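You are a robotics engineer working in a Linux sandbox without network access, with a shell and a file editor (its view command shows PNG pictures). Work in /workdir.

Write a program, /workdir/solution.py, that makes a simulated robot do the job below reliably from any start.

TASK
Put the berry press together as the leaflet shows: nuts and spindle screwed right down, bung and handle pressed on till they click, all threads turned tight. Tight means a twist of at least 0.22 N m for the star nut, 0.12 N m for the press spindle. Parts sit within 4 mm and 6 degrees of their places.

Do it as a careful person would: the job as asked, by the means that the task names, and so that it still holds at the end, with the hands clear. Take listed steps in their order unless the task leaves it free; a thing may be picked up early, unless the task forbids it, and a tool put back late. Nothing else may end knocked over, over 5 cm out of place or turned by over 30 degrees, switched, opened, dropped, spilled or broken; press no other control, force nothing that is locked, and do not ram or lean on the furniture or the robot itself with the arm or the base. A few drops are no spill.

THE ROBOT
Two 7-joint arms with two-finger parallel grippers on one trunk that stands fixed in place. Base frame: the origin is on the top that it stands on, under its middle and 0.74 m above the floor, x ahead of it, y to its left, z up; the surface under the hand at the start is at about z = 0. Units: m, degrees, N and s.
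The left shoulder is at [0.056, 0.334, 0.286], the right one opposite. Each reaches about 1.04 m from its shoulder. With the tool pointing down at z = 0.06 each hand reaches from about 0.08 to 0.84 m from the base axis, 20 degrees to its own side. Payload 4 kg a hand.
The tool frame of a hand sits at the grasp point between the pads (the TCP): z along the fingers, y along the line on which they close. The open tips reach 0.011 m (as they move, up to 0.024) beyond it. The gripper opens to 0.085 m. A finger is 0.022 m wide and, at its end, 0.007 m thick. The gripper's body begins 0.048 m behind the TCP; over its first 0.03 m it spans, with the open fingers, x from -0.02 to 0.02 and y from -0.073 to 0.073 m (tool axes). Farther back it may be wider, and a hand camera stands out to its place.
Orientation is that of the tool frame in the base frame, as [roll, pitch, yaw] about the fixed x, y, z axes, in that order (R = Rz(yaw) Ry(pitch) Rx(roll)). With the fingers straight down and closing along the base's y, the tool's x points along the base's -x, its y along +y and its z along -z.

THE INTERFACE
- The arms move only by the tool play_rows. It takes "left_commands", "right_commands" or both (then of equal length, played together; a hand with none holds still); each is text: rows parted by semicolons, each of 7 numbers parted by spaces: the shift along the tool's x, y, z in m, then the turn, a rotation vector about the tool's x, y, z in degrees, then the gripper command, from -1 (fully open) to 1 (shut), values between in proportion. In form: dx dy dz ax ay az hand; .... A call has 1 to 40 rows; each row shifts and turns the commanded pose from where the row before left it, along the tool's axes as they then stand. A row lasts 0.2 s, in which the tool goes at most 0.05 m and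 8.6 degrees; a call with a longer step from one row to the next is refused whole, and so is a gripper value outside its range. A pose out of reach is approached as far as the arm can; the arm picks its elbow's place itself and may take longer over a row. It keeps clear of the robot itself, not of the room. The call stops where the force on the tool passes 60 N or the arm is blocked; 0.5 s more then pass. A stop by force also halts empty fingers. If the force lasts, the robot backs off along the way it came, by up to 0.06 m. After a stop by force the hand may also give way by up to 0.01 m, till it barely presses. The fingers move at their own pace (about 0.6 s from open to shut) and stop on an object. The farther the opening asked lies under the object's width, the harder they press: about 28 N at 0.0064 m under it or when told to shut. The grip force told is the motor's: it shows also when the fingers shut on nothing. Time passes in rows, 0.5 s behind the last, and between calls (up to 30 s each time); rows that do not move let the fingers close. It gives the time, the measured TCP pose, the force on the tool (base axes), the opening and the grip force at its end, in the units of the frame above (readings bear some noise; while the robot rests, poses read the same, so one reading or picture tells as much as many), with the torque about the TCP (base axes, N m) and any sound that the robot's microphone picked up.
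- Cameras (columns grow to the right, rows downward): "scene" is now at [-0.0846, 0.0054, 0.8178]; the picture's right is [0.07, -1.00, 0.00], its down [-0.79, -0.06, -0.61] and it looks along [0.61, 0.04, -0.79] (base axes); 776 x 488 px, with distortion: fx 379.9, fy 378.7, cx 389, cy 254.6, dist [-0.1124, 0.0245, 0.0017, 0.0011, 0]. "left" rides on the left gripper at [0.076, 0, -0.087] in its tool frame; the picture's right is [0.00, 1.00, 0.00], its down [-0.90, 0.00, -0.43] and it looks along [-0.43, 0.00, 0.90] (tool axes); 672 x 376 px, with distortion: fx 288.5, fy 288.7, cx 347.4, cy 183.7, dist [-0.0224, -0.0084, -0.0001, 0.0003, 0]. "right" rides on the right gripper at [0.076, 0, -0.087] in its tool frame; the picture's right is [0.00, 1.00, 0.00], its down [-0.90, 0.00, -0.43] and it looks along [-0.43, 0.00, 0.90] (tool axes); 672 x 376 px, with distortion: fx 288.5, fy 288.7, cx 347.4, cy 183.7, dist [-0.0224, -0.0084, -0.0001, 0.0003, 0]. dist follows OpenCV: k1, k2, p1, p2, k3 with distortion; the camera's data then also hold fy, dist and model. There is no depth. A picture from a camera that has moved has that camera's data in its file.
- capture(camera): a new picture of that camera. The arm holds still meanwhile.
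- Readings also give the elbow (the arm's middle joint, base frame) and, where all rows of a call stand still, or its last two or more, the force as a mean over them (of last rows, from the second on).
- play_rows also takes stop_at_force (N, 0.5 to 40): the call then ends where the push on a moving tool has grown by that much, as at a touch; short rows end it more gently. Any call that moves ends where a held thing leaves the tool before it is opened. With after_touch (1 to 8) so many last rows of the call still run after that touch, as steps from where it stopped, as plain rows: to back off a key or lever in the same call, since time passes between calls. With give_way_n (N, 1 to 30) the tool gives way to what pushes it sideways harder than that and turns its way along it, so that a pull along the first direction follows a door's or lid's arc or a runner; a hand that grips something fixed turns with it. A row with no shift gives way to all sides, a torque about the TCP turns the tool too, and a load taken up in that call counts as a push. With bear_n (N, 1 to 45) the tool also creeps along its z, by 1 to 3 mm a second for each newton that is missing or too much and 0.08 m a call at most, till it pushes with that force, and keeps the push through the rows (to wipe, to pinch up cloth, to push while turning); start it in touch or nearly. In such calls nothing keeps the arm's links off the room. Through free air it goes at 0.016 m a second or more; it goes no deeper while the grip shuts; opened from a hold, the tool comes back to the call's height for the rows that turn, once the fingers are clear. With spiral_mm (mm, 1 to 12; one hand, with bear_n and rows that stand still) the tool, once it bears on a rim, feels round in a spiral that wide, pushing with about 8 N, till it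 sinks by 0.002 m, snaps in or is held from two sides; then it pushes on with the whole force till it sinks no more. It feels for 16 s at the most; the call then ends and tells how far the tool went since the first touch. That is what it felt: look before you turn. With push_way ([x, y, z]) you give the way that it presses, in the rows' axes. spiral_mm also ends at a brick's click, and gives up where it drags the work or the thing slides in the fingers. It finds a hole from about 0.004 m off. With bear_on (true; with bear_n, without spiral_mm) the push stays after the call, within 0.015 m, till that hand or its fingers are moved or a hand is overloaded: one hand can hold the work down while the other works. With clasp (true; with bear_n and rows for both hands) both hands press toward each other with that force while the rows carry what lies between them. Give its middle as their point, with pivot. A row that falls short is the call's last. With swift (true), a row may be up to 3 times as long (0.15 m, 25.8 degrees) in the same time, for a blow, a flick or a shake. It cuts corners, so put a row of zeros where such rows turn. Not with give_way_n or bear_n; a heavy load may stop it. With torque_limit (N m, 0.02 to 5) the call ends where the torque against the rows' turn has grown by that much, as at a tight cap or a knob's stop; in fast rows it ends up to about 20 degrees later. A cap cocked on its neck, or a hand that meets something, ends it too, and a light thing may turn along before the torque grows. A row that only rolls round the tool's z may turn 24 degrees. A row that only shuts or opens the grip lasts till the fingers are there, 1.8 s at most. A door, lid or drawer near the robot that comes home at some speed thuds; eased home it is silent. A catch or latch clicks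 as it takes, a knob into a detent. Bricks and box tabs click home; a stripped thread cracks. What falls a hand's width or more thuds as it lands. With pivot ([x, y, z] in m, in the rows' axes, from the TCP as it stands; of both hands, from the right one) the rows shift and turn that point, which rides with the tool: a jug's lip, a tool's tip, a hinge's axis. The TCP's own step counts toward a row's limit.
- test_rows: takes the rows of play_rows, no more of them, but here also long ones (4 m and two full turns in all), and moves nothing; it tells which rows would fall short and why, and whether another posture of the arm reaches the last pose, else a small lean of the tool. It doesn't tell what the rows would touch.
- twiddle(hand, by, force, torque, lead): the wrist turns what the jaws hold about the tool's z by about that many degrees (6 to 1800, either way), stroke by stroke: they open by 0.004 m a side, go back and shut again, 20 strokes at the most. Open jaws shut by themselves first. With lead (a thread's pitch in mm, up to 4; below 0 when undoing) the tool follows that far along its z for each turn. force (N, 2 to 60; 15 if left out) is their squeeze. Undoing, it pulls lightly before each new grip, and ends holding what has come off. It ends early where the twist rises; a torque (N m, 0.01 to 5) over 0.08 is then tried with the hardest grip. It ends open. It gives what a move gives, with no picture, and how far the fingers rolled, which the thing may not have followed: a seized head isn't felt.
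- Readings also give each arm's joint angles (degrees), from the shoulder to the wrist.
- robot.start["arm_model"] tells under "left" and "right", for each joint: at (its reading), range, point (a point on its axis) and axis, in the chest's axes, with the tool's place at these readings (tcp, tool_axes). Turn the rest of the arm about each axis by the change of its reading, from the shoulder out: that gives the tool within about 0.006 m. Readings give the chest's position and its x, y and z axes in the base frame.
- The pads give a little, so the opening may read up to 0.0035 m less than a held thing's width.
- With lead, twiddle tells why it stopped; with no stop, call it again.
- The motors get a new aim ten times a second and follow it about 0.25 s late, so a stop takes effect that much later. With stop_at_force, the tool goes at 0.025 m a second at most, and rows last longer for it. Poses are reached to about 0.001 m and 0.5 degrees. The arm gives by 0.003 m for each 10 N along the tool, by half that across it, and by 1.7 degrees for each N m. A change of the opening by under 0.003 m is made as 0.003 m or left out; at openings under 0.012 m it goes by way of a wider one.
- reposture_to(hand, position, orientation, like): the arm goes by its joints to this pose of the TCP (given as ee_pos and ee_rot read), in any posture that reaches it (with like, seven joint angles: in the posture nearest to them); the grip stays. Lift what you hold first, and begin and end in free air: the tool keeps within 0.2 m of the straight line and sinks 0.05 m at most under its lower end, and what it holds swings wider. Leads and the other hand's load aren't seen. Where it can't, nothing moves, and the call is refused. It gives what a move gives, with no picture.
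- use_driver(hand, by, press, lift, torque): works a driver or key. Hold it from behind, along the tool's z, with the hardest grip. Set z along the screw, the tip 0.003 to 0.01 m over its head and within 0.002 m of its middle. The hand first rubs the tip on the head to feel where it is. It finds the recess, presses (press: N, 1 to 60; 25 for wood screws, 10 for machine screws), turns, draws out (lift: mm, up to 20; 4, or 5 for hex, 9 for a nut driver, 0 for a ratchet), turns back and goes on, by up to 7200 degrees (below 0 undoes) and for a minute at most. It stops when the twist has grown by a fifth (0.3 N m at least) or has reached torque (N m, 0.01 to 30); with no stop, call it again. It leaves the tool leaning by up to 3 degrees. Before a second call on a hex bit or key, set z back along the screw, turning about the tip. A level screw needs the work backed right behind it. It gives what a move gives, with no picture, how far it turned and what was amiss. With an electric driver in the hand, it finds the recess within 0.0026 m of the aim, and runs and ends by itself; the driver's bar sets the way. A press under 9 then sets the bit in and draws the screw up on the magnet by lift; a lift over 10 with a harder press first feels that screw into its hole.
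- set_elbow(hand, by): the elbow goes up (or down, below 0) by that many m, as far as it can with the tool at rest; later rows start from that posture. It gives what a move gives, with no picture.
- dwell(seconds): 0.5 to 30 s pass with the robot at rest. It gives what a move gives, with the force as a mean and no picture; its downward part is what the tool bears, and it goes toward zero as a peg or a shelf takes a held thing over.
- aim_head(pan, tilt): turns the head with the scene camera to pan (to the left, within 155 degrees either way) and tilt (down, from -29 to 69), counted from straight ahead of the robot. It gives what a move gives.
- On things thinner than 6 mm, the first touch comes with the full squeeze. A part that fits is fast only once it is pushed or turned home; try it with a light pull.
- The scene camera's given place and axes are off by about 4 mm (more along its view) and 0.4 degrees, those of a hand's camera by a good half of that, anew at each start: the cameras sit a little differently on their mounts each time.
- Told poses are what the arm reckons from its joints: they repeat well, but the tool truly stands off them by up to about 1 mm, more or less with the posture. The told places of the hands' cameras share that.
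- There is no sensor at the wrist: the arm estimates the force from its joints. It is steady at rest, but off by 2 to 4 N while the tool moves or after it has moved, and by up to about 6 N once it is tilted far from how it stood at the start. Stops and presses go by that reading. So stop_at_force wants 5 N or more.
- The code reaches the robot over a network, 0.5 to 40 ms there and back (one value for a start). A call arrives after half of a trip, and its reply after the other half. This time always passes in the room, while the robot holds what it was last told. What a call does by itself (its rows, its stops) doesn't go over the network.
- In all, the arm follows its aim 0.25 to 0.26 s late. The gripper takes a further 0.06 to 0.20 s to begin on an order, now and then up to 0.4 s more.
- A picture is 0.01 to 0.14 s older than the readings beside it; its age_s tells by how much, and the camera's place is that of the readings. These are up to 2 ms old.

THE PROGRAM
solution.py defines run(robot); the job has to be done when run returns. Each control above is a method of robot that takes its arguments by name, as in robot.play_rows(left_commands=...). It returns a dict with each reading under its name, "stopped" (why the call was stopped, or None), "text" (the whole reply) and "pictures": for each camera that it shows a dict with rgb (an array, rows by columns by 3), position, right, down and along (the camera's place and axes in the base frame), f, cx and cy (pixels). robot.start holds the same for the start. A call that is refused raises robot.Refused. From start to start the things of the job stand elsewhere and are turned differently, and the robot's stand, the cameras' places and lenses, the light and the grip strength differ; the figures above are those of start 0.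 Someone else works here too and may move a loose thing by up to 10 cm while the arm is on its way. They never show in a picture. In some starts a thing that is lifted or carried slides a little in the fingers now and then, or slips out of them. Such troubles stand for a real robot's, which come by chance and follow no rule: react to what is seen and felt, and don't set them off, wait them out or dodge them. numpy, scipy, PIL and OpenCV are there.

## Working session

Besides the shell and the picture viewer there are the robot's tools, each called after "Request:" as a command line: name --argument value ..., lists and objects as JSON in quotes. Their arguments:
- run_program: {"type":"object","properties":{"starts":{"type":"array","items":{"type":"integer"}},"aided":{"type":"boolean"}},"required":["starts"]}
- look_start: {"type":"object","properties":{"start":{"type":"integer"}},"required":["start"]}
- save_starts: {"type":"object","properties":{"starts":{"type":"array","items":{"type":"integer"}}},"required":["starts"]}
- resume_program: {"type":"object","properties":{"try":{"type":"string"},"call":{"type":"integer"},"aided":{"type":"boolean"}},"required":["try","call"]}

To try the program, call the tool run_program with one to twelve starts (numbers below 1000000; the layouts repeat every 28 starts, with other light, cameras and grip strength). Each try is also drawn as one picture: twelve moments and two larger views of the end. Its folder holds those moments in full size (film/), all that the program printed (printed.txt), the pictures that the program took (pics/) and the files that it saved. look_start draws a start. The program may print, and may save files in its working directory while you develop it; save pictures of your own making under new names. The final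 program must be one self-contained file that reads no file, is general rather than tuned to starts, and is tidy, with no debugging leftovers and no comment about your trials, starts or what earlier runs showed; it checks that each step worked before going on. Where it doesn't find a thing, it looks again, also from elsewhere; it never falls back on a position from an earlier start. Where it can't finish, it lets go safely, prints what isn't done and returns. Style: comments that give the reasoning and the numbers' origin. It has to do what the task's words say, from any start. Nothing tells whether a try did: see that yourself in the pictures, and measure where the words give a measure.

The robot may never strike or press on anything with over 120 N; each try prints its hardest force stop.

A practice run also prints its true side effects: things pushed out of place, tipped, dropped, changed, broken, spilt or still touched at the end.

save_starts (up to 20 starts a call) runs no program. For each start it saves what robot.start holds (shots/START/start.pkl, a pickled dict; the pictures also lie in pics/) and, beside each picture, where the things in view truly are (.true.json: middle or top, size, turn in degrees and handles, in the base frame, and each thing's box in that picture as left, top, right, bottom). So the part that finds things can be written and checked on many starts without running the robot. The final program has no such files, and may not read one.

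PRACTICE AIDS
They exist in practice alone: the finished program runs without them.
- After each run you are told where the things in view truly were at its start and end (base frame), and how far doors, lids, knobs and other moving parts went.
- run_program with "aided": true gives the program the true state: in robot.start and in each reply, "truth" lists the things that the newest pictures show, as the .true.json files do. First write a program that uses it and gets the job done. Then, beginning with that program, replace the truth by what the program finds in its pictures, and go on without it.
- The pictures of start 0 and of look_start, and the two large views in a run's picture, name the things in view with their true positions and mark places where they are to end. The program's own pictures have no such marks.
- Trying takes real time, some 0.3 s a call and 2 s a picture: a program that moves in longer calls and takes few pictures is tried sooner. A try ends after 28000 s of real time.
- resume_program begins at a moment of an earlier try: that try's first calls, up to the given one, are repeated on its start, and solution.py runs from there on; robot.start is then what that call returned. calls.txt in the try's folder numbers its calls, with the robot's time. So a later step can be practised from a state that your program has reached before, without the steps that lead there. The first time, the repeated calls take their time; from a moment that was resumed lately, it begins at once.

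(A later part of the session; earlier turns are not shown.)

```bash
cd /workdir; ls; ls src tmp runs; wc -l src/*; cat src/s1_geometry.py
```

```text
dev
pics
runs
shots
solution.py
src
start0
tmp
runs:
003_start0
004_start0
005_start0
006_start0
007_start0
007_start21
007_start23
008_start0
009_start0
010_start0
011_start0
012_start0
013_start0
014_start0
015_start0
016_start0
017_start0
018_start0
019_start1
019_start2
020_start1
020_start2
020_start21
020_start24
020_start26
020_start6

src:
s1_geometry.py
s2_parts.py
s3_arm.py
s4_vision.py
s5_hand.py
s6_find.py

tmp:
a.png
all6.sh
b.png
ba.py
c.png
c2.py
c3.py
cl.py
col.py
corr0_L.npy
corr0_R.npy
d_base.png
d_basket.png
d_bung.png
d_handle.png
d_leaflet.png
d_nut.png
d_plate.png
d_ram.png
d_sleeve.png
d_spindle.png
d_yoke.png
dims.py
ds.py
f1.png
f2.png
f21.png
f24.png
f26.png
f6.png
fing.py
fing2.py
fing3.py
fing4.py
found1.pkl
found2.pkl
found21.pkl
found24.pkl
found26.pkl
found6.pkl
hoop.py
leaf.py
m0.png
m12.png
m16.png
m20.png
m24.png
m4.png
m8.png
meas.py
meas2.py
mock.py
mont.py
o1.txt
o2.txt
t1.py
t2.py
t3.py
tab.py
tab2.py
tab3.py
v0.py
v1.py
v2.py
v3.py
v4.py
v5.py
v6.py
v7.py
v8.py
  190 src/s1_geometry.py
  100 src/s2_parts.py
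  115 src/s3_arm.py
  271 src/s4_vision.py
  269 src/s5_hand.py
   74 src/s6_find.py
 1019 total
"""Puts the berry press together, in the order of its leaflet.

Every thing has a small solid model. The hand cameras place the models by their edges and colours;
grips, handovers and arm paths are then planned against those models. Each step is checked by feel
(depth, snap, twist) and by a picture, and is tried again if it has failed.
Lengths are metres and angles degrees, except in the models, which are written in millimetres.
"""
import functools
import itertools
import math

import cv2
import numpy as np
from scipy.spatial.transform import Rotation

MM = 0.001
X, Y, Z = EYE = np.eye(3)


# ---------------------------------------------------------------------------------------------------
# Geometry. A pose is a 4 x 4 matrix; most helpers also take stacks of them.

def norm(v):
    return np.linalg.norm(v, axis=-1)


def unit(v):
    v = np.asarray(v, float)
    return v / np.maximum(norm(v), 1e-12)[..., None]


def turn(axis, degrees):
    """Rotation matrices about one unit axis (Rodrigues' formula)."""
    a, K = np.radians(degrees)[..., None, None], np.cross(EYE, axis)
    return EYE + np.sin(a) * K + (1 - np.cos(a)) * (K @ K)


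def pose(R=EYE, p=(0, 0, 0)):
    R, p = np.asarray(R, float), np.asarray(p, float)
    T = np.zeros(np.broadcast_shapes(R.shape[:-2], p.shape[:-1]) + (4, 4))
    T[..., :3, :3], T[..., :3, 3], T[..., 3, 3] = R, p, 1
    return T


def inverse(T):
    back = np.swapaxes(T[..., :3, :3], -1, -2)
    return pose(back, -(back @ T[..., :3, 3:])[..., 0])


def apply(T, points):
    return points @ np.swapaxes(T[..., :3, :3], -1, -2) + T[..., None, :3, 3]


def shifted(T, by):
    return pose(p=by) @ T


def nudge(v):
    """The pose of a shift v[:3] and a rotation vector v[3:] in radians."""
    return pose(Rotation.from_rotvec(v[3:]).as_matrix(), v[:3])


def angle(a, b):
    return np.degrees(np.arccos(np.clip((unit(a) * unit(b)).sum(-1), -1, 1)))


def swing(a, b):
    """The smallest rotation that takes direction a to direction b."""
    axis = np.cross(a, b)
    return turn(unit(axis if norm(axis) > 1e-9 else np.cross(a, (0.6, 0.8, 0))), angle(a, b))


def between(A, B, shares):
    """Poses on the straight line from A to B."""
    way = Rotation.from_matrix(A[:3, :3].T @ B[:3, :3]).as_rotvec()
    return pose(A[:3, :3] @ Rotation.from_rotvec(np.outer(shares, way)).as_matrix(),
                A[:3, 3] + np.outer(shares, B[:3, 3] - A[:3, 3]))


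def ring(count):
    a = np.linspace(0, 2 * np.pi, count, endpoint=False)
    return np.c_[np.cos(a), np.sin(a), np.zeros(count)]


def box(x0, x1, y0, y1):
    return [(x0, y0), (x1, y0), (x1, y1), (x0, y1)]


class Solid:
    """A cone frustum (radius r, or r to r1) or a convex prism (outline), from z0 to z1, in mm.

    It may have a round bore; `at` and `axes` place it in its thing. `rims` and `sides` say which of
    its edges show in a picture, and `colour` names its paint (None: bare steel, which mirrors).
    """

    def __init__(self, z0, z1, r=None, r1=None, outline=None, bore=0, at=(0, 0, 0), axes=EYE,
                 rims=(0, 1), sides=True, colour=None):
        self.z, self.bore, self.T = np.array([z0, z1]) * MM, bore * MM, pose(axes, np.array(at) * MM)
        self.rims, self.sides, self.colour, self.round = rims, sides, colour, outline is None
        if self.round:
            self.r = np.array([r, r1 or r]) * MM
        else:
            self.corners = np.c_[outline, np.zeros(len(outline))] * MM
            self.normals = unit(np.cross(np.roll(self.corners, -1, 0) - self.corners, Z))
            self.normals *= np.sign((self.corners[0] - self.corners.mean(0)) @ self.normals[0])
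            self.offsets = (self.normals * self.corners).sum(1)

    def distance(self, points):
        """Signed distance of points from the surface, below 0 inside."""
        p = (points - self.T[:3, 3]) @ self.T[:3, :3]
        z, radius = p[..., 2], np.hypot(p[..., 0], p[..., 1])
        side = radius - np.interp(z, self.z, self.r) if self.round else (p @ self.normals.T - self.offsets).max(-1)
        if self.bore:
            side = np.maximum(side, self.bore - radius)
        end = np.maximum(self.z[0] - z, z - self.z[1])
        return np.where((side > 0) & (end > 0), np.hypot(side, end), np.maximum(side, end))

    @staticmethod
    def line(a, b, step):
        count = max(1, round(norm(b - a) / step))
        return a + np.outer((np.arange(count) + 0.5) / count, b - a), np.tile(unit(b - a), (count, 1))

    @staticmethod
    def circle(r, z, step):
        spokes = ring(max(12, round(2 * np.pi * r / step)))
        return spokes * r + z * Z, np.cross(Z, spokes)

    def rim(self, z, step):
        if self.round:
            return [self.circle(np.interp(z, self.z, self.r), z, step)]
        corners = self.corners + z * Z
        return [self.line(a, b, step) for a, b in zip(corners, np.roll(corners, -1, 0))]

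    def edges(self, eye, step):
        """Points on the rims and on the contour as seen from `eye`, and the edges' directions there."""
        found = [(np.zeros((0, 3)), np.zeros((0, 3)))]
        for z in self.z[list(self.rims)]:
            found += self.rim(z, step) + ([self.circle(self.bore, z, step)] if self.bore else [])
        eye = (eye - self.T[:3, 3]) @ self.T[:3, :3] * (1, 1, 0)
        if self.sides and self.round and norm(eye) > 1.2 * self.r[0]:
            grazing = math.degrees(math.acos(self.r[0] / norm(eye)))
            for spoke in turn(Z, (-grazing, grazing)) @ unit(eye):
                found.append(self.line(*(np.outer(self.r, spoke) + np.outer(self.z, Z)), step))
        elif self.sides and not self.round:
            facing = self.normals @ eye > self.offsets
            for corner in self.corners[facing != np.roll(facing, 1)]:
                found.append(self.line(*(corner + np.outer(self.z, Z)), step))
        points, directions = map(np.concatenate, zip(*found))
        return apply(self.T, points), directions @ self.T[:3, :3].T

    def surface(self, step):
        """Points about `step` apart all over the outside."""
        layers = []
        for z in np.linspace(*self.z, math.ceil(np.ptp(self.z) / step) + 1):
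            layers += [points for points, _ in self.rim(z, step)] + ([] if self.round else [self.corners + z * Z])
        low, high = np.concatenate(layers).min(0), np.concatenate(layers).max(0)
        spans = (np.linspace(a, b, math.ceil((b - a) / step) + 1)[1:-1] for a, b in zip(low[:2], high[:2]))
        ends = apply(self.T, np.array(list(itertools.product(*spans, self.z))).reshape(-1, 3))
        return np.r_[apply(self.T, np.concatenate(layers)), ends[self.distance(ends) < 1e-6]]


class Shape:
    """A union of solids. `step` (mm) is the spacing of its edge points."""

    def __init__(self, solids, step=2):
        self.solids, self.step = solids, step * MM
        self.points = np.concatenate([s.surface(max(0.006, 2 * self.step)) for s in solids])
        self.low, self.high = self.points.min(0), self.points.max(0)
        self.middle, self.size = (self.low + self.high) / 2, norm(self.high - self.low)

    def distance(self, points, far=1.0):
        """Signed distance of points from the shape; those beyond `far` just get that value."""
        near = ((points > self.low - far) & (points < self.high + far)).all(-1)
        result = np.full(near.shape, far)
        if near.any():
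            result[near] = np.min([s.distance(points[near]) for s in self.solids], 0).clip(max=far)
        return result

    def hides(self, points, eye, margin=-0.2 * MM):
        """Whether the shape, grown by `margin`, stands between points and the eye. Rays are probed for 0.4 m."""
        reach = np.r_[0, np.geomspace(1, 40, 20), 47:400:7] * MM
        reach = np.minimum(reach, norm(eye - points)[:, None] - 0.03)  # the camera's own housing doesn't count
        rays = points[:, None] + unit(eye - points)[:, None] * reach[..., None]
        return (self.distance(rays, 2 * abs(margin)) < margin).any(1)

    def edges(self, eye):
        """The edge points that show from `eye`, and the edges' directions there."""
        points, directions = map(np.concatenate, zip(*[s.edges(eye, self.step) for s in self.solids]))
        shown = ~self.hides(points, eye)
        return points[shown], directions[shown]
```

```bash
cd /workdir; cat src/s2_parts.py src/s3_arm.py
```

```text
# ---------------------------------------------------------------------------------------------------
# The things. Each is drawn as it sits in the finished press, with its origin in the middle of its
# underside. The sizes are measured from close pictures.

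ACROSS = np.c_[Y, Z, X]  # axes of a solid that is drawn in the y-z plane and runs along x
ROUND = turn(Z, np.arange(0, 360, 10))
HALF_TURN = turn(Z, (0, 180))


class Kind:
    """What is known of a sort of thing beforehand.

    spins: the turns about its z that leave it unchanged; reversible: it may also be turned end over end.
    rests: the tilts about its x at which it can lie. grain: the spacing, in mm, of the places tried in a search.
    clear: the support (see there) that it gets in good pictures; mirroring and rounded edges lower it.
    holds: where it can be pinched, each as a line's two ends, the direction of closing and the width, in mm.
    """

    def __init__(self, solids, spins=EYE[None], reversible=False, rests=(0,), grain=3, step=2, colour=None,
                 clear=0.5, holds=()):
        self.shape, self.spins, self.rests, self.grain = Shape(solids, step), spins, rests, grain * MM
        self.colour, self.clear, self.holds = colour, clear, holds
        self.symmetries = pose(spins)
        if reversible:
            self.symmetries = np.r_[self.symmetries, self.symmetries @ pose(turn(X, 180), Z * self.shape.high[2])]
        painted = np.concatenate([s.surface(self.shape.size / 25) for s in solids if s.colour == colour])
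        self.painted = painted[np.linspace(0, len(painted) - 1, 41).astype(int)]

    def lying(self, R):
        """The poses with rotations R that have the middle over the origin and the lowest point at z = 0."""
        shift = -(R @ self.shape.middle)
        shift[..., 2] = -(R[..., 2, :] @ self.shape.points[self.shape.points[:, 2] >= 0].T).min(-1)
        return pose(R, shift)

    def attitudes(self):
        """Every rest at every heading, so close that the ends move by two grains; those that look alike once."""
        headings = turn(Z, np.linspace(0, 360, 4 * math.ceil(np.pi * self.shape.size / self.grain / 8), endpoint=False))
        kept = np.zeros((0, 3, 3))
        for R in (headings @ turn(X, self.rests)[:, None]).reshape(-1, 3, 3):
            if len(self.spins) == len(ROUND):
                alike = angle((R @ self.symmetries[:, :3, 2:3])[:, None, :, 0], kept[:, :, 2]) < 1
            else:
                alike = np.einsum("sij,kij->sk", R @ self.symmetries[:, :3, :3], kept) > 2.9997
            if not alike.any():
                kept = np.r_[kept, R[None]]
        return self.lying(kept)


def upright(z0, z1, width, y=0):
    """A hold along the z axis, or beside it."""
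    return (0, y, z0), (0, y, z1), Y, width


ROD = 0.085  # the rods stand this far to either side of the tub's middle
OUTLET = np.array([0, -0.077, 0])
TABLE = Kind([Solid(-500, 0, outline=box(-2000, 2000, -2000, 2000))], step=500)
BOARD = Kind([Solid(-20, 9, outline=box(-150, 150, -145, 145), rims=(1,), sides=False, colour="green")], HALF_TURN,
             grain=12, step=10, colour="green")
BASE = Kind([Solid(0, 17, outline=[(107, 71), (-107, 71), (-107, -50), (-30, -94), (30, -94), (107, -50)], colour="red"),
             Solid(18, 42, 65.2, bore=61.4), Solid(18, 22, 62, rims=(), sides=False),
             Solid(18, 41.6, 13, bore=5.9, at=OUTLET / MM),
             Solid(88, 110, 5, at=(0, 0, 26), axes=turn(X, 90), rims=(1,)),  # the spout
             *(Solid(18, 177, 4.8, at=(side * ROD / MM, 0, 0)) for side in (1, -1))], grain=8, step=4, colour="red")
LEAFLET = Kind([Solid(-210, 210, outline=[(-93, 5), (-89, 3), (61, 263), (57, 265)], axes=ACROSS, colour="grey"),
                Solid(0, 4, outline=box(-210, 210, -96, 96), rims=(1,), colour="grey"),
                Solid(-130, 130, outline=[(-85, 5), (60, 5), (45, 225)], axes=ACROSS, rims=(), sides=False)],
               grain=14, step=12, colour="grey")
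TALL_HOLDER = Kind([Solid(0, 30, 15, bore=6.5, colour="wood")], ROUND, colour="wood", clear=0.6)
LOW_HOLDER = Kind([Solid(0, 13, 13, bore=6.5, colour="wood")], ROUND, colour="wood", clear=0.6)
PEG = Kind([Solid(0, 32, 5)], ROUND)  # a sleeve stands on one

BUNG = Kind([Solid(0, 14, 5.2, 6, colour="yellow"), Solid(14, 17, 9.2, colour="yellow"), Solid(17, 36, 7.9, colour="yellow")],
            ROUND, rests=(94, 0, 180), grain=2.5, step=1.5, colour="yellow", clear=0.32,
            holds=[upright(18, 36, 16), upright(0, 13, 12)])
PLATE = Kind([Solid(0, 6, 58.3, colour="grey"), Solid(6, 10, 42, 39.6, colour="grey"), Solid(10, 30, 11, colour="grey")],
             ROUND, rests=(0, 153), grain=5, step=3, colour="grey", clear=0.7,
             holds=[upright(11, 30, 22), ((44, 0, 3), (58, 0, 3), Z, 6)])
BASKET = Kind([Solid(0, 85, 50.8, bore=43.2, colour="wood"), Solid(10, 22, 52, bore=50), Solid(63, 75, 52, bore=50)],
              ROUND, reversible=True, rests=(0, 90), grain=4, step=3, colour="wood", clear=0.43,
              holds=[upright(56, 85, 10.4, y=47)])
RAM = Kind([Solid(0, 10, 41.5, colour="wood"), Solid(10, 91, 12, colour="wood")], ROUND, rests=(0, 110), grain=4, step=3,
           colour="wood", clear=0.65, holds=[upright(30, 91, 24)])
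SLEEVE = Kind([Solid(0, 132, 9.5, bore=5.4)], ROUND, reversible=True, rests=(90, 0), clear=0.55, holds=[upright(50, 132, 19)])
YOKE = Kind([Solid(0, 15.5, outline=box(-102, 102, -15, 15), colour="red"), Solid(16, 22, 13, bore=6.1),
             *(Solid(0, 15.6, 5.5, at=(side * ROD / MM, 0, 0), sides=False) for side in (1, -1))],  # the holes' rims
            HALF_TURN, rests=(0, 90, 180), grain=5, step=3, colour="red", clear=0.68,
            holds=[((-45, 0, 8), (45, 0, 8), Y, 30), ((20, 0, 8), (60, 0, 8), Z, 16)])
NUT = Kind([Solid(0, 8, 10, bore=4.3, colour="grey"), Solid(8, 22, outline=18.2 * ring(6)[:, :2], bore=4.1, colour="grey")],
           turn(Z, np.arange(0, 360, 60)), rests=(0, 52, 90, 180), step=1.5, colour="grey", clear=0.53,
           holds=[upright(8, 22, 32), ((-8, 0, 11), (8, 0, 11), Z, 22)])
SPINDLE = Kind([Solid(0, 60, 5.5, colour="grey"), Solid(60, 76, 14.4, colour="grey"), Solid(76, 92, 4.6, colour="grey")],
               ROUND, rests=(82, 0), step=1.5, colour="grey", clear=0.32, holds=[upright(60, 76, 29), upright(15, 58, 12)])
HANDLE = Kind([Solid(0, 14, 11.7, bore=5.2, rims=(0,), colour="grey"), Solid(14, 24, 11.7, rims=(1,), colour="grey"),
               *(Solid(a, b, r, at=(0, 0, 14), axes=ACROSS, rims=rims, colour="grey")
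                 for a, b, r, rims in ((-38, 38, 4.8, ()), (-52, -38, 7.7, (0, 1)), (38, 52, 7.7, (0, 1))))],
              HALF_TURN, rests=(0, 45, 90, 135, 180), grain=4, step=1.5, colour="grey", clear=0.43,
              holds=[upright(2, 24, 24), *(((38, 0, 14), (52, 0, 14), way, 16) for way in turn(X, range(0, 180, 15)) @ Y)])


# ---------------------------------------------------------------------------------------------------
# The robot's own shape and kinematics.

OPEN = 0.085
DOWN = np.diag([-1.0, 1.0, -1.0])  # fingers straight down, camera looking along the base's x
# The hand camera's nominal mount, as the task gives it: 25.5 degrees off the fingers' direction.
MOUNT = pose(turn(Y, -25.47) @ turn(Z, 90), (0.0757, 0, -0.0867))


def tip(gap):
    """How far the finger tips reach past the TCP: they swing on 57 mm links, 11 mm open to 24 mm shut."""
    return math.sqrt(0.057 ** 2 - (gap / 2 - 0.0055) ** 2) - 0.033


@functools.lru_cache(None)
def gripper(gap_mm):
    """The hand at an opening, in the tool frame: (the two fingers, all that is behind them)."""
    half, end = gap_mm / 2, tip(gap_mm * MM) / MM
    knuckle = np.interp(gap_mm, (0, 85), (62, 69)), np.interp(gap_mm, (0, 85), (-64, -87))
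    pad = [(half, end), (half + 7, end), (half + 7, end - 37.5), (half, end - 37.5)]
    finger = box(half + 7, half + 14, end - 45, end - 6)
    links = [(half + 3, end - 39), (half + 15, end - 35), (half + 32, end - 47), knuckle, (38, -93), (5, -80)]
    fingers = [Solid(-11, 11, outline=np.multiply(o, (s, 1)), axes=ACROSS) for o in (pad, finger) for s in (1, -1)]
    body = [Solid(-19.5, 19.5, outline=np.multiply(links, (s, 1)), axes=ACROSS) for s in (1, -1)]
    body += [Solid(-70, -48, outline=box(-20, 20, -20, 20)), Solid(-140, -70, 40), Solid(-260, -140, 47),
             Solid(-105, -70, outline=box(40, 94, -16, 16)),  # the camera
             Solid(-115, -80, outline=box(-60, -35, -17, 17)), Solid(-170, -140, outline=box(30, 75, -47, 47))]
    return Shape(fingers, 2), Shape(body, 6)


def hand_at(gap):
    return gripper(round(min(max(gap, 0), OPEN) / MM))


class Arm:
    """Kinematics of one 7-joint arm, for stacks of postures."""

    RADIUS = 0.06  # of the links at their thickest, the joints

    def __init__(self, start, side):
        model, chest = start["arm_model"][side], np.array(start["chest position"])
        self.at, self.range = np.array(model["at"]), np.array(model["range"])
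        self.pivots, self.axes = np.array(model["point"]) + chest, unit(model["axis"])
        self.tool = pose(Rotation.from_matrix(np.array(model["tool_axes"]).T).as_matrix(), model["tcp"] + chest)
        # With all joints at 0 the arm stands straight up: that gives its lengths and each joint's sense.
        places, tools, axes = (v[0] for v in self.forward(np.zeros((1, 7))))
        self.shoulder = np.r_[places[0, :2], places[1, 2]]
        self.upper, self.fore, self.hand = np.diff(np.r_[places[1::2, 2], tools[2, 3]])
        self.sense = np.sign([axis @ way for axis, way in zip(axes, (Z, Y, Z, Y, Z, Y, Z))])
        self.upright, self.outward = tools[:3, :3], np.sign(self.shoulder[1])

    def forward(self, q):
        """The joints' places, the tool's pose and the joints' axes."""
        T, places, axes = np.tile(np.eye(4), (len(q), 1, 1)), [], []
        for pivot, axis, change in zip(self.pivots, self.axes, (q - self.at).T):
            places.append(T[:, :3, :3] @ pivot + T[:, :3, 3])
            axes.append(T[:, :3, :3] @ axis)
            R = turn(axis, change)
            T = T @ pose(R, pivot - R @ pivot)
        return np.stack(places, 1), T @ self.tool, np.stack(axes, 1)

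    def ideal(self, T, swivel, flip):
        """Joint angles of an arm without sideways offsets. Swivel 0 is elbow up, above 0 it goes outward."""
        wrist = T[:, :3, 3] - self.hand * T[:, :3, 2] - self.shoulder
        span, way = norm(wrist), unit(wrist)
        bend = np.degrees(np.arccos(np.clip(
            (span ** 2 - self.upper ** 2 - self.fore ** 2) / (2 * self.upper * self.fore), -1, 1)))
        along = np.minimum((self.upper ** 2 - self.fore ** 2 + span ** 2) / (2 * span), self.upper - 1e-6)
        up, a = unit(Z - way * way[:, 2:]), np.radians(swivel)[:, None]
        elbow = along[:, None] * way + np.sqrt(self.upper ** 2 - along ** 2)[:, None] * (
            np.cos(a) * up + np.sin(a) * np.cross(up, way) * self.outward)

        def bearing(v):
            return np.degrees(np.arctan2(v[:, 1], v[:, 0]))

        pan, lift = bearing(elbow), angle(elbow, Z)
        R = turn(Z, pan) @ turn(Y, lift)
        roll = bearing(np.einsum("nji,nj->ni", R, wrist - elbow))
        W = np.swapaxes(R @ turn(Z, roll) @ turn(Y, bend), 1, 2) @ T[:, :3, :3] @ self.upright.T
        return np.c_[pan, lift, roll, bend, bearing(W[:, :, 2] * flip[:, None]), angle(W[:, :, 2], Z) * flip,
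                     bearing(W[:, 2] * (-1, 1, 1) * flip[:, None])] * self.sense

    def solve(self, T, swivel, flip):
        """Joint angles for poses. A second pass makes up for the real links' offsets of a few mm."""
        miss = T[:, :3, 3] - self.forward(self.ideal(T, swivel, flip))[1][:, :3, 3]
        return self.ideal(shifted(T, miss), swivel, flip)

    def strain(self, q):
        """A cost that grows near the joints' ends and the stretched elbow; infinite within 8 degrees of them."""
        room = np.minimum(q - self.range[:, 0], self.range[:, 1] - q)
        return np.where(room.min(-1) < 8, np.inf, (np.maximum(0, 35 - room) ** 2).sum(-1) / 10)

    def postures(self, T):
        """For each pose a choice of postures, and a cost of each that favours a high elbow."""
        swivel, flip = np.array(list(itertools.product((-15, 5, 25, 45, 65), (1, -1)))).T
        q = self.solve(np.repeat(T, len(flip), 0), np.tile(swivel, len(T)), np.tile(flip, len(T)))
        q = q.reshape(len(T), len(flip), 7)
        return q, self.strain(q) + 1.5 * np.abs(swivel - 10)

    def follow(self, q, T):
        """The postures at poses T if the arm goes there from posture q with its elbow kept as it is."""
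        _, elbow, wrist = self.forward(q[None])[0][0, 1::2] - self.shoulder
        way = unit(wrist)
        up = unit(Z - way * way[2])
        swivel = math.degrees(math.atan2(elbow @ np.cross(up, way) * self.outward, elbow @ up))
        return self.solve(T, np.full(len(T), swivel), np.full(len(T), np.sign(q[5] * self.sense[5])))

    def spine(self, q):
        """Points along the upper arm, the forearm and the wrist."""
        shoulder, elbow, wrist, flange = np.moveaxis(self.forward(q)[0][:, (1, 3, 5, 6), None], 1, 0)
        share = np.linspace(0.125, 1, 8)[:, None]
        return np.concatenate([shoulder + share * (elbow - shoulder), elbow + share * (wrist - elbow),
                               wrist + share[2:6:2] * (flange - wrist)], 1)
```

```bash
cd /workdir; cat src/s4_vision.py
```

```text
# ---------------------------------------------------------------------------------------------------
# Seeing.

# Paints as (ln R/G, ln B/G), which doesn't change with the brightness. Glare turns red into pink.
PAINTS = {"green": [(0.0, -0.2)], "grey": [(0.11, -0.11)], "wood": [(0.24, -0.36), (0.38, -0.46), (0.5, -0.6)],
          "red": [(0.33, -0.1), (0.6, -0.13), (1.0, -0.2)], "yellow": [(0.33, -0.9), (0.37, -1.3)]}


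def sample(image, uv):
    """The image's values at pixel places, interpolated; 0 outside."""
    places = uv.reshape(-1, 2).astype(np.float32)
    rows = np.resize(places, (len(places) // 1024 + 1, 1024, 2))  # remap takes no more than 32767 rows
    values = cv2.remap(image, rows, None, cv2.INTER_LINEAR)
    return values.reshape((-1,) + image.shape[2:])[:len(places)].reshape(uv.shape[:-1] + image.shape[2:])


class View:
    """One picture, freed of its lens distortion, and where it was taken."""

    def __init__(self, picture, hand=None):
        # cx and cy count from the first pixel's corner, OpenCV from its middle.
        self.K = np.array([[picture["f"], 0, picture["cx"] - 0.5], [0, picture["fy"], picture["cy"] - 0.5], [0, 0, 1]])
        size = picture["rgb"].shape[1::-1]
        maps = cv2.initUndistortRectifyMap(self.K, np.array(picture["dist"], float), None, self.K, size, cv2.CV_32FC1)
        self.rgb = cv2.remap(picture["rgb"], *maps, cv2.INTER_CUBIC, borderMode=cv2.BORDER_REPLICATE)
        self.hand, self.own, self.cache = hand, [], {}
        self.free = np.zeros(size[::-1], np.uint8)  # the pixels that aren't taken up by the hand itself
        self.free[2:-2, 2:-2] = 1
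        if hand is None:
            axes = Rotation.from_matrix(np.c_[picture["right"], picture["down"], picture["along"]])
            self.tool = pose(axes.as_matrix(), picture["position"])
            return
        self.tool = hand.T
        self.own = hand.shapes()
        for solid in (s for shape, _ in self.own for s in shape.solids):
            local = apply(inverse(hand.mount), solid.surface(0.02))
            if local[:, 2].min() > 0.01:
                cv2.fillConvexPoly(self.free, cv2.convexHull(self.pixels(local).astype(np.int32)), 0)
        self.free = cv2.erode(self.free, np.ones((5, 5), np.uint8))

    @property
    def T(self):
        return self.tool @ self.hand.mount if self.hand else self.tool

    def pixels(self, local):
        """Where points given in the camera's frame show."""
        return local[..., :2] / np.maximum(local[..., 2:], 1e-3) * self.K.diagonal()[:2] + self.K[:2, 2]

    def project(self, points):
        return self.pixels(apply(inverse(self.T), points))

    def across(self, local, directions):
        """Unit vectors in the picture at right angles to edges given in the camera's frame."""
        return unit(self.pixels(local + 1e-4 * directions) - self.pixels(local))[..., ::-1] * (-1, 1)

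    def cached(self, key, make):
        if key not in self.cache:
            self.cache[key] = make()
        return self.cache[key]

    @property
    def tone(self):
        """The picture with its shadows lifted a little, since the fingers and several parts are black."""
        return self.cached("tone", lambda: cv2.GaussianBlur(255 * (self.rgb / np.float32(255)) ** 0.7, (0, 0), 0.6))

    def grain(self, blur):
        """Per pixel (cos 2a, sin 2a, free) of the gradient's direction a, fading to 0 where there is no edge."""
        def make():
            dx, dy = (cv2.Sobel(self.tone, cv2.CV_32F, *order) / 8 for order in ((1, 0), (0, 1)))
            xx, yy, xy = (cv2.GaussianBlur((a * b).sum(2), (0, 0), blur) for a, b in ((dx, dx), (dy, dy), (dx, dy)))
            total = xx + yy + 25 / math.sqrt(blur)  # the picture's noise gives about a fifth of this
            return np.dstack([(xx - yy) / total, 2 * xy / total, np.ones_like(xx)]) * self.free[..., None]
        return self.cached(("grain", blur), make)

    def paint(self, colour):
        """Per pixel, how likely it has that paint."""
        def make():
            logs = np.log(cv2.GaussianBlur(self.rgb.astype(np.float32), (0, 0), 0.8) + 2)
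            u, v = logs[..., 0] - logs[..., 1], logs[..., 2] - logs[..., 1]
            odds = {name: sum(((u - a) ** 2 + (v - b) ** 2 + 0.004) ** -3 for a, b in shades)
                    for name, shades in PAINTS.items()}
            return odds[colour] / sum(odds.values()) * self.free
        return self.cached(colour, make)

    def nearest_edges(self, uv, across, reach):
        """For each place, how far along `across` the likeliest edge lies (px), and a weight for it."""
        offsets = np.arange(-2 * reach - 2, 2 * reach + 3) / 2
        along = across[:, ::-1] * (-1, 1)
        strips = (uv[:, None, None] + across[:, None, None] * offsets[:, None, None]
                  + along[:, None, None] * np.array([-1.5, -0.5, 0.5, 1.5])[:, None])
        profile = sample(self.tone, strips).mean(2)
        slope = norm(profile[:, 2:] - profile[:, :-2])
        before, here, after = slope[:, :-2], slope[:, 1:-1], slope[:, 2:]
        merit = (here >= before) * (here > after) * here / (here + 15) * np.exp(-0.5 * (offsets[2:-2] / (0.6 * reach)) ** 2)
        best = np.arange(len(uv)), merit.argmax(1)
        before, here, after = before[best], here[best], after[best]
        vertex = np.clip(0.25 * (before - after) / np.minimum(before - 2 * here + after, -1e-6), -0.25, 0.25)
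        return offsets[2:-2][best[1]] + vertex, (merit[best] > 0) * here ** 2 / (here ** 2 + 100)

    def edges(self, shape, T, others=()):
        """The edges of a shape at pose T that this picture shows, in the shape's frame."""
        points, directions = shape.edges(apply(inverse(T), self.T[:3, 3])[0])
        uv = self.project(apply(T, points))
        shown, own = ((uv > 6) & (uv < np.subtract(self.free.shape[::-1], 7))).all(1), self.own
        if norm(apply(T, shape.middle)[0] - self.tool[:3, 3]) > shape.size / 2 + 0.03:  # it lies beyond the fingers
            shown, own = shown & (sample(self.free, uv) > 0), []
        for other, at in [*own, *others]:
            local = inverse(at)
            shown[shown] = ~other.hides(apply(local @ T, points[shown]), apply(local, self.T[:3, 3])[0], 1.0 * MM)
        return points[shown], directions[shown]


def align(sights, spread, start=np.zeros(6), reaches=(6, 4, 3, 2, 2)):
    """The small shift and turn (see nudge) that lays model edges on those of the pictures.

    A sight is (view, A, points, directions), where A takes the nudged points into the camera's frame.
    `spread` is the error expected beforehand in each of the six. Edges are sought ever closer (`reaches`, px).
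    """
    v = np.array(start, float)
    for reach in reaches:
        rows, wanted, weights = [np.zeros((0, 6))], [[]], [[]]
        for view, A, points, directions in (s for s in sights if len(s[2])):
            moved = apply(nudge(v), points)
            local = apply(A, moved)
            uv, across = view.pixels(local), view.across(local, directions @ (A @ nudge(v))[:3, :3].T)
            offset, weight = view.nearest_edges(uv, across, reach)
            pull = across * view.K.diagonal()[:2] / local[:, 2:]
            pull = np.c_[pull, -(pull * local[:, :2]).sum(1) / local[:, 2]] @ A[:3, :3]
            rows.append(np.c_[pull, np.cross(moved - v[:3], pull)])
            wanted.append(offset)
            weights.append(weight / max(4, len(weight) / 40))  # the points of an edge share their errors
        J, wanted, weights = map(np.concatenate, (rows, wanted, weights))
        change = np.zeros(6)
        for scale in (1.0, 0.4, 0.3, 0.3):  # Cauchy weights leave out stray edges
            w = weights / (1 + ((wanted - J @ change) / (scale * reach)) ** 2)
            change = np.linalg.solve(J.T * w @ J + np.diag(spread ** -2.0), J.T * w @ wanted - v / spread ** 2)
        v += change
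    return v


def spread_of(shift_mm, turn_degrees):
    return np.r_[np.broadcast_to(shift_mm, 3) * MM, np.radians(np.broadcast_to(turn_degrees, 3))]


def refine(shape, T, views, spread, others=(), reaches=(6, 4, 3, 2, 2), frame=None):
    """The pose near T that fits the pictures best. `spread` counts in `frame`, else level about the shape's middle."""
    frame = pose(p=apply(T, shape.middle)[0]) if frame is None else frame
    inner, sights = inverse(frame) @ T, []
    for view in views:
        points, directions = view.edges(shape, T, others)
        sights.append((view, inverse(view.T) @ frame, apply(inner, points), directions @ inner[:3, :3].T))
    return frame @ nudge(align(sights, spread, reaches=reaches)) @ inner


def agreement(grain, across):
    """1 where the picture has an edge that runs as the model's does, 0 on plain or cluttered ground."""
    return grain[..., 0] * (across[..., 0] ** 2 - across[..., 1] ** 2) + grain[..., 1] * 2 * across.prod(-1)


def balance(offsets, across):
    """Weights for edge points that favour rare directions, so that one long straight edge proves little."""
    outward = across * np.sign((offsets * across).sum(1))[:, None]
    crowd = np.exp(8 * (outward @ outward.T - 1)).sum(1) ** -0.7
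    return crowd / crowd.mean()


def paint_factor(kind, T, views):
    """For poses T, 1 where most of the thing's body shows its paint, down to 0.2 where none does."""
    if not kind.colour:
        return np.ones(T.shape[:-2])
    places = [view.project(apply(T, kind.painted)) for view in views]
    painted = sum(sample(view.paint(kind.colour), uv).sum(-1) for view, uv in zip(views, places))
    seen = sum(sample(view.free, uv).sum(-1) for view, uv in zip(views, places))
    return np.minimum(1, 0.2 + 1.3 * (painted + 1) / (seen + 2))


def support(thing, T, views, others=()):
    """How well the pictures bear out a thing at pose T: about 1 where it is, and under 0.5 elsewhere."""
    total, counts = 0.0, []
    for view in views:
        points, directions = view.edges(thing.shape, T, others)
        counts.append(len(points))
        if len(points):
            A = inverse(view.T) @ T
            local = apply(A, points)
            uv, across = view.pixels(local), view.across(local, directions @ A[:3, :3].T)
            offset, _ = view.nearest_edges(uv, across, 2)
            found = agreement(sample(view.grain(0.8), uv + across * offset[:, None]), across) / (1 + (offset / 1.2) ** 4)
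            total += found @ balance(uv - uv.mean(0), across)
    count = max(sum(counts), 1.6 * max(counts) * (len(views) > 1)) + 20  # one picture out of several proves less
    return total / count * paint_factor(thing.kind, T, views) / thing.kind.clear


# Directions spread evenly over the sphere, about 13 degrees apart, for which outlines are kept.
_height = np.linspace(-0.996, 0.996, 240)
BEARINGS = np.einsum("nij,nj->ni", turn(Z, 137.508 * np.arange(240)), np.outer(np.sqrt(1 - _height ** 2), X) + np.outer(_height, Z))


@functools.lru_cache(None)
def outline(kind, bearing):
    """48 of the edge points that show from one of the BEARINGS, with their directions."""
    shape, way = kind.shape, BEARINGS[bearing]
    edges = np.stack(shape.edges(shape.middle + way * max(0.35, 2 * shape.size)))
    share = balance(edges[0] - shape.middle, unit(np.cross(edges[1], way))).cumsum()
    return edges[:, np.searchsorted(share, (np.arange(48) + 0.5) / 48 * share[-1])]


def candidates(kind, views, spots, attitudes, count):
    """The poses, some mm or a turn apart, whose outline fits the pictures best with the thing on one of `spots`."""
    shape, found = kind.shape, []
    cells = np.floor(spots[:, :2] / max(0.06, 8 * kind.grain))
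    for cell in np.unique(cells, axis=0):
        here = spots[(cells == cell).all(1)]
        total, seen = 0, 20.0 * len(views)  # so that what shows in few of the pictures counts for less
        for view in views:
            A = inverse(view.T) @ shifted(attitudes, here.mean(0))
            bearings = (inverse(A)[:, :3, 3] - shape.middle) @ BEARINGS.T
            points, directions = np.stack([outline(kind, b) for b in bearings.argmax(1)], 1)
            local = apply(A, points)
            across = view.across(local, directions @ np.swapaxes(A[:, :3, :3], 1, 2))
            moves = (here - here.mean(0)) @ view.T[:3, :3]
            blur = round(0.45 * kind.grain * view.K[0, 0] / norm(local.mean((0, 1))))
            grain = sample(view.grain(min(max(blur, 1), 5)), view.pixels(local + moves[:, None, None]))
            total, seen = total + agreement(grain, across).sum(-1), seen + grain[..., 2].sum(-1)
        scores = total / seen
        i, j = np.unravel_index(np.argsort(-scores, axis=None)[:300], scores.shape)
        poses = shifted(attitudes[j], here[i])
        found += zip(scores[i, j] * paint_factor(kind, poses, views), poses)
    kept = []
    for score, T in sorted(found, key=lambda f: -f[0]):
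        if len(kept) < count and all(apart(kind, T, other) > 3 * kind.grain for other in kept):
            kept.append(T)
    return kept


def apart(kind, A, B):
    """How far the thing's corners move between two poses, its symmetries aside."""
    corners = np.array(list(itertools.product(*zip(kind.shape.low, kind.shape.high))))
    return norm(apply(A @ kind.symmetries, corners) - apply(B, corners)).max(1).min()


def pad_edges():
    """The edges of the open pads that their own camera sees, in the tool frame (measured from its pictures)."""
    lines = [((8.9, 43.7, 12), (8.9, 48.7, 12)), ((7.2, 42.7, 12), (-6.8, 42.7, 12)),
             ((-10.6, 42.7, 2), (-10.6, 42.7, -21)), ((11, 44.7, -25.3), (11, 48.7, -25.3)),
             ((11, 49.7, 2), (11, 49.7, -23))]
    found = [Solid.line(*(np.array(ends) * (1, side, 1) * MM), 1.2 * MM) for ends in lines for side in (1, -1)]
    return [np.concatenate(part) for part in zip(*found)]


def fit_mount(views, things=()):
    """Where a hand's camera truly sits: by the open pads in its pictures, and by things whose places are known."""
    mount, (points, directions) = views[0].hand.mount, pad_edges()
    A, start = inverse(MOUNT), np.zeros(6)
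    if things:
        change = inverse(mount) @ MOUNT
        start = np.r_[change[:3, 3], Rotation.from_matrix(change[:3, :3]).as_rotvec()]
    points, directions = apply(A, points), directions @ A[:3, :3].T
    if not things:  # the camera may be some mm off, which is more than the edges lie apart
        shifts = np.mgrid[-5:5.1:0.5, -5:5.1:0.5, -4:4.1:2].reshape(3, -1).T * MM
        uv, across = views[0].pixels(points + shifts[:, None]), views[0].across(points, directions)
        slope = norm(sum(sample(view.tone, uv + across) - sample(view.tone, uv - across) for view in views)) / len(views)
        start[:3] = shifts[(slope / (slope + 20)).sum(1).argmax()]
    sights = [(view, np.eye(4), points, directions) for view in views]
    for view, thing in itertools.product(views, things):
        points, directions = view.edges(thing.shape, thing.T)
        B = A @ inverse(view.tool) @ thing.T
        sights.append((view, np.eye(4), apply(B, points), directions @ B[:3, :3].T))
    return MOUNT @ inverse(nudge(align(sights, spread_of(2, 0.25), start, (3, 2, 2))))
```

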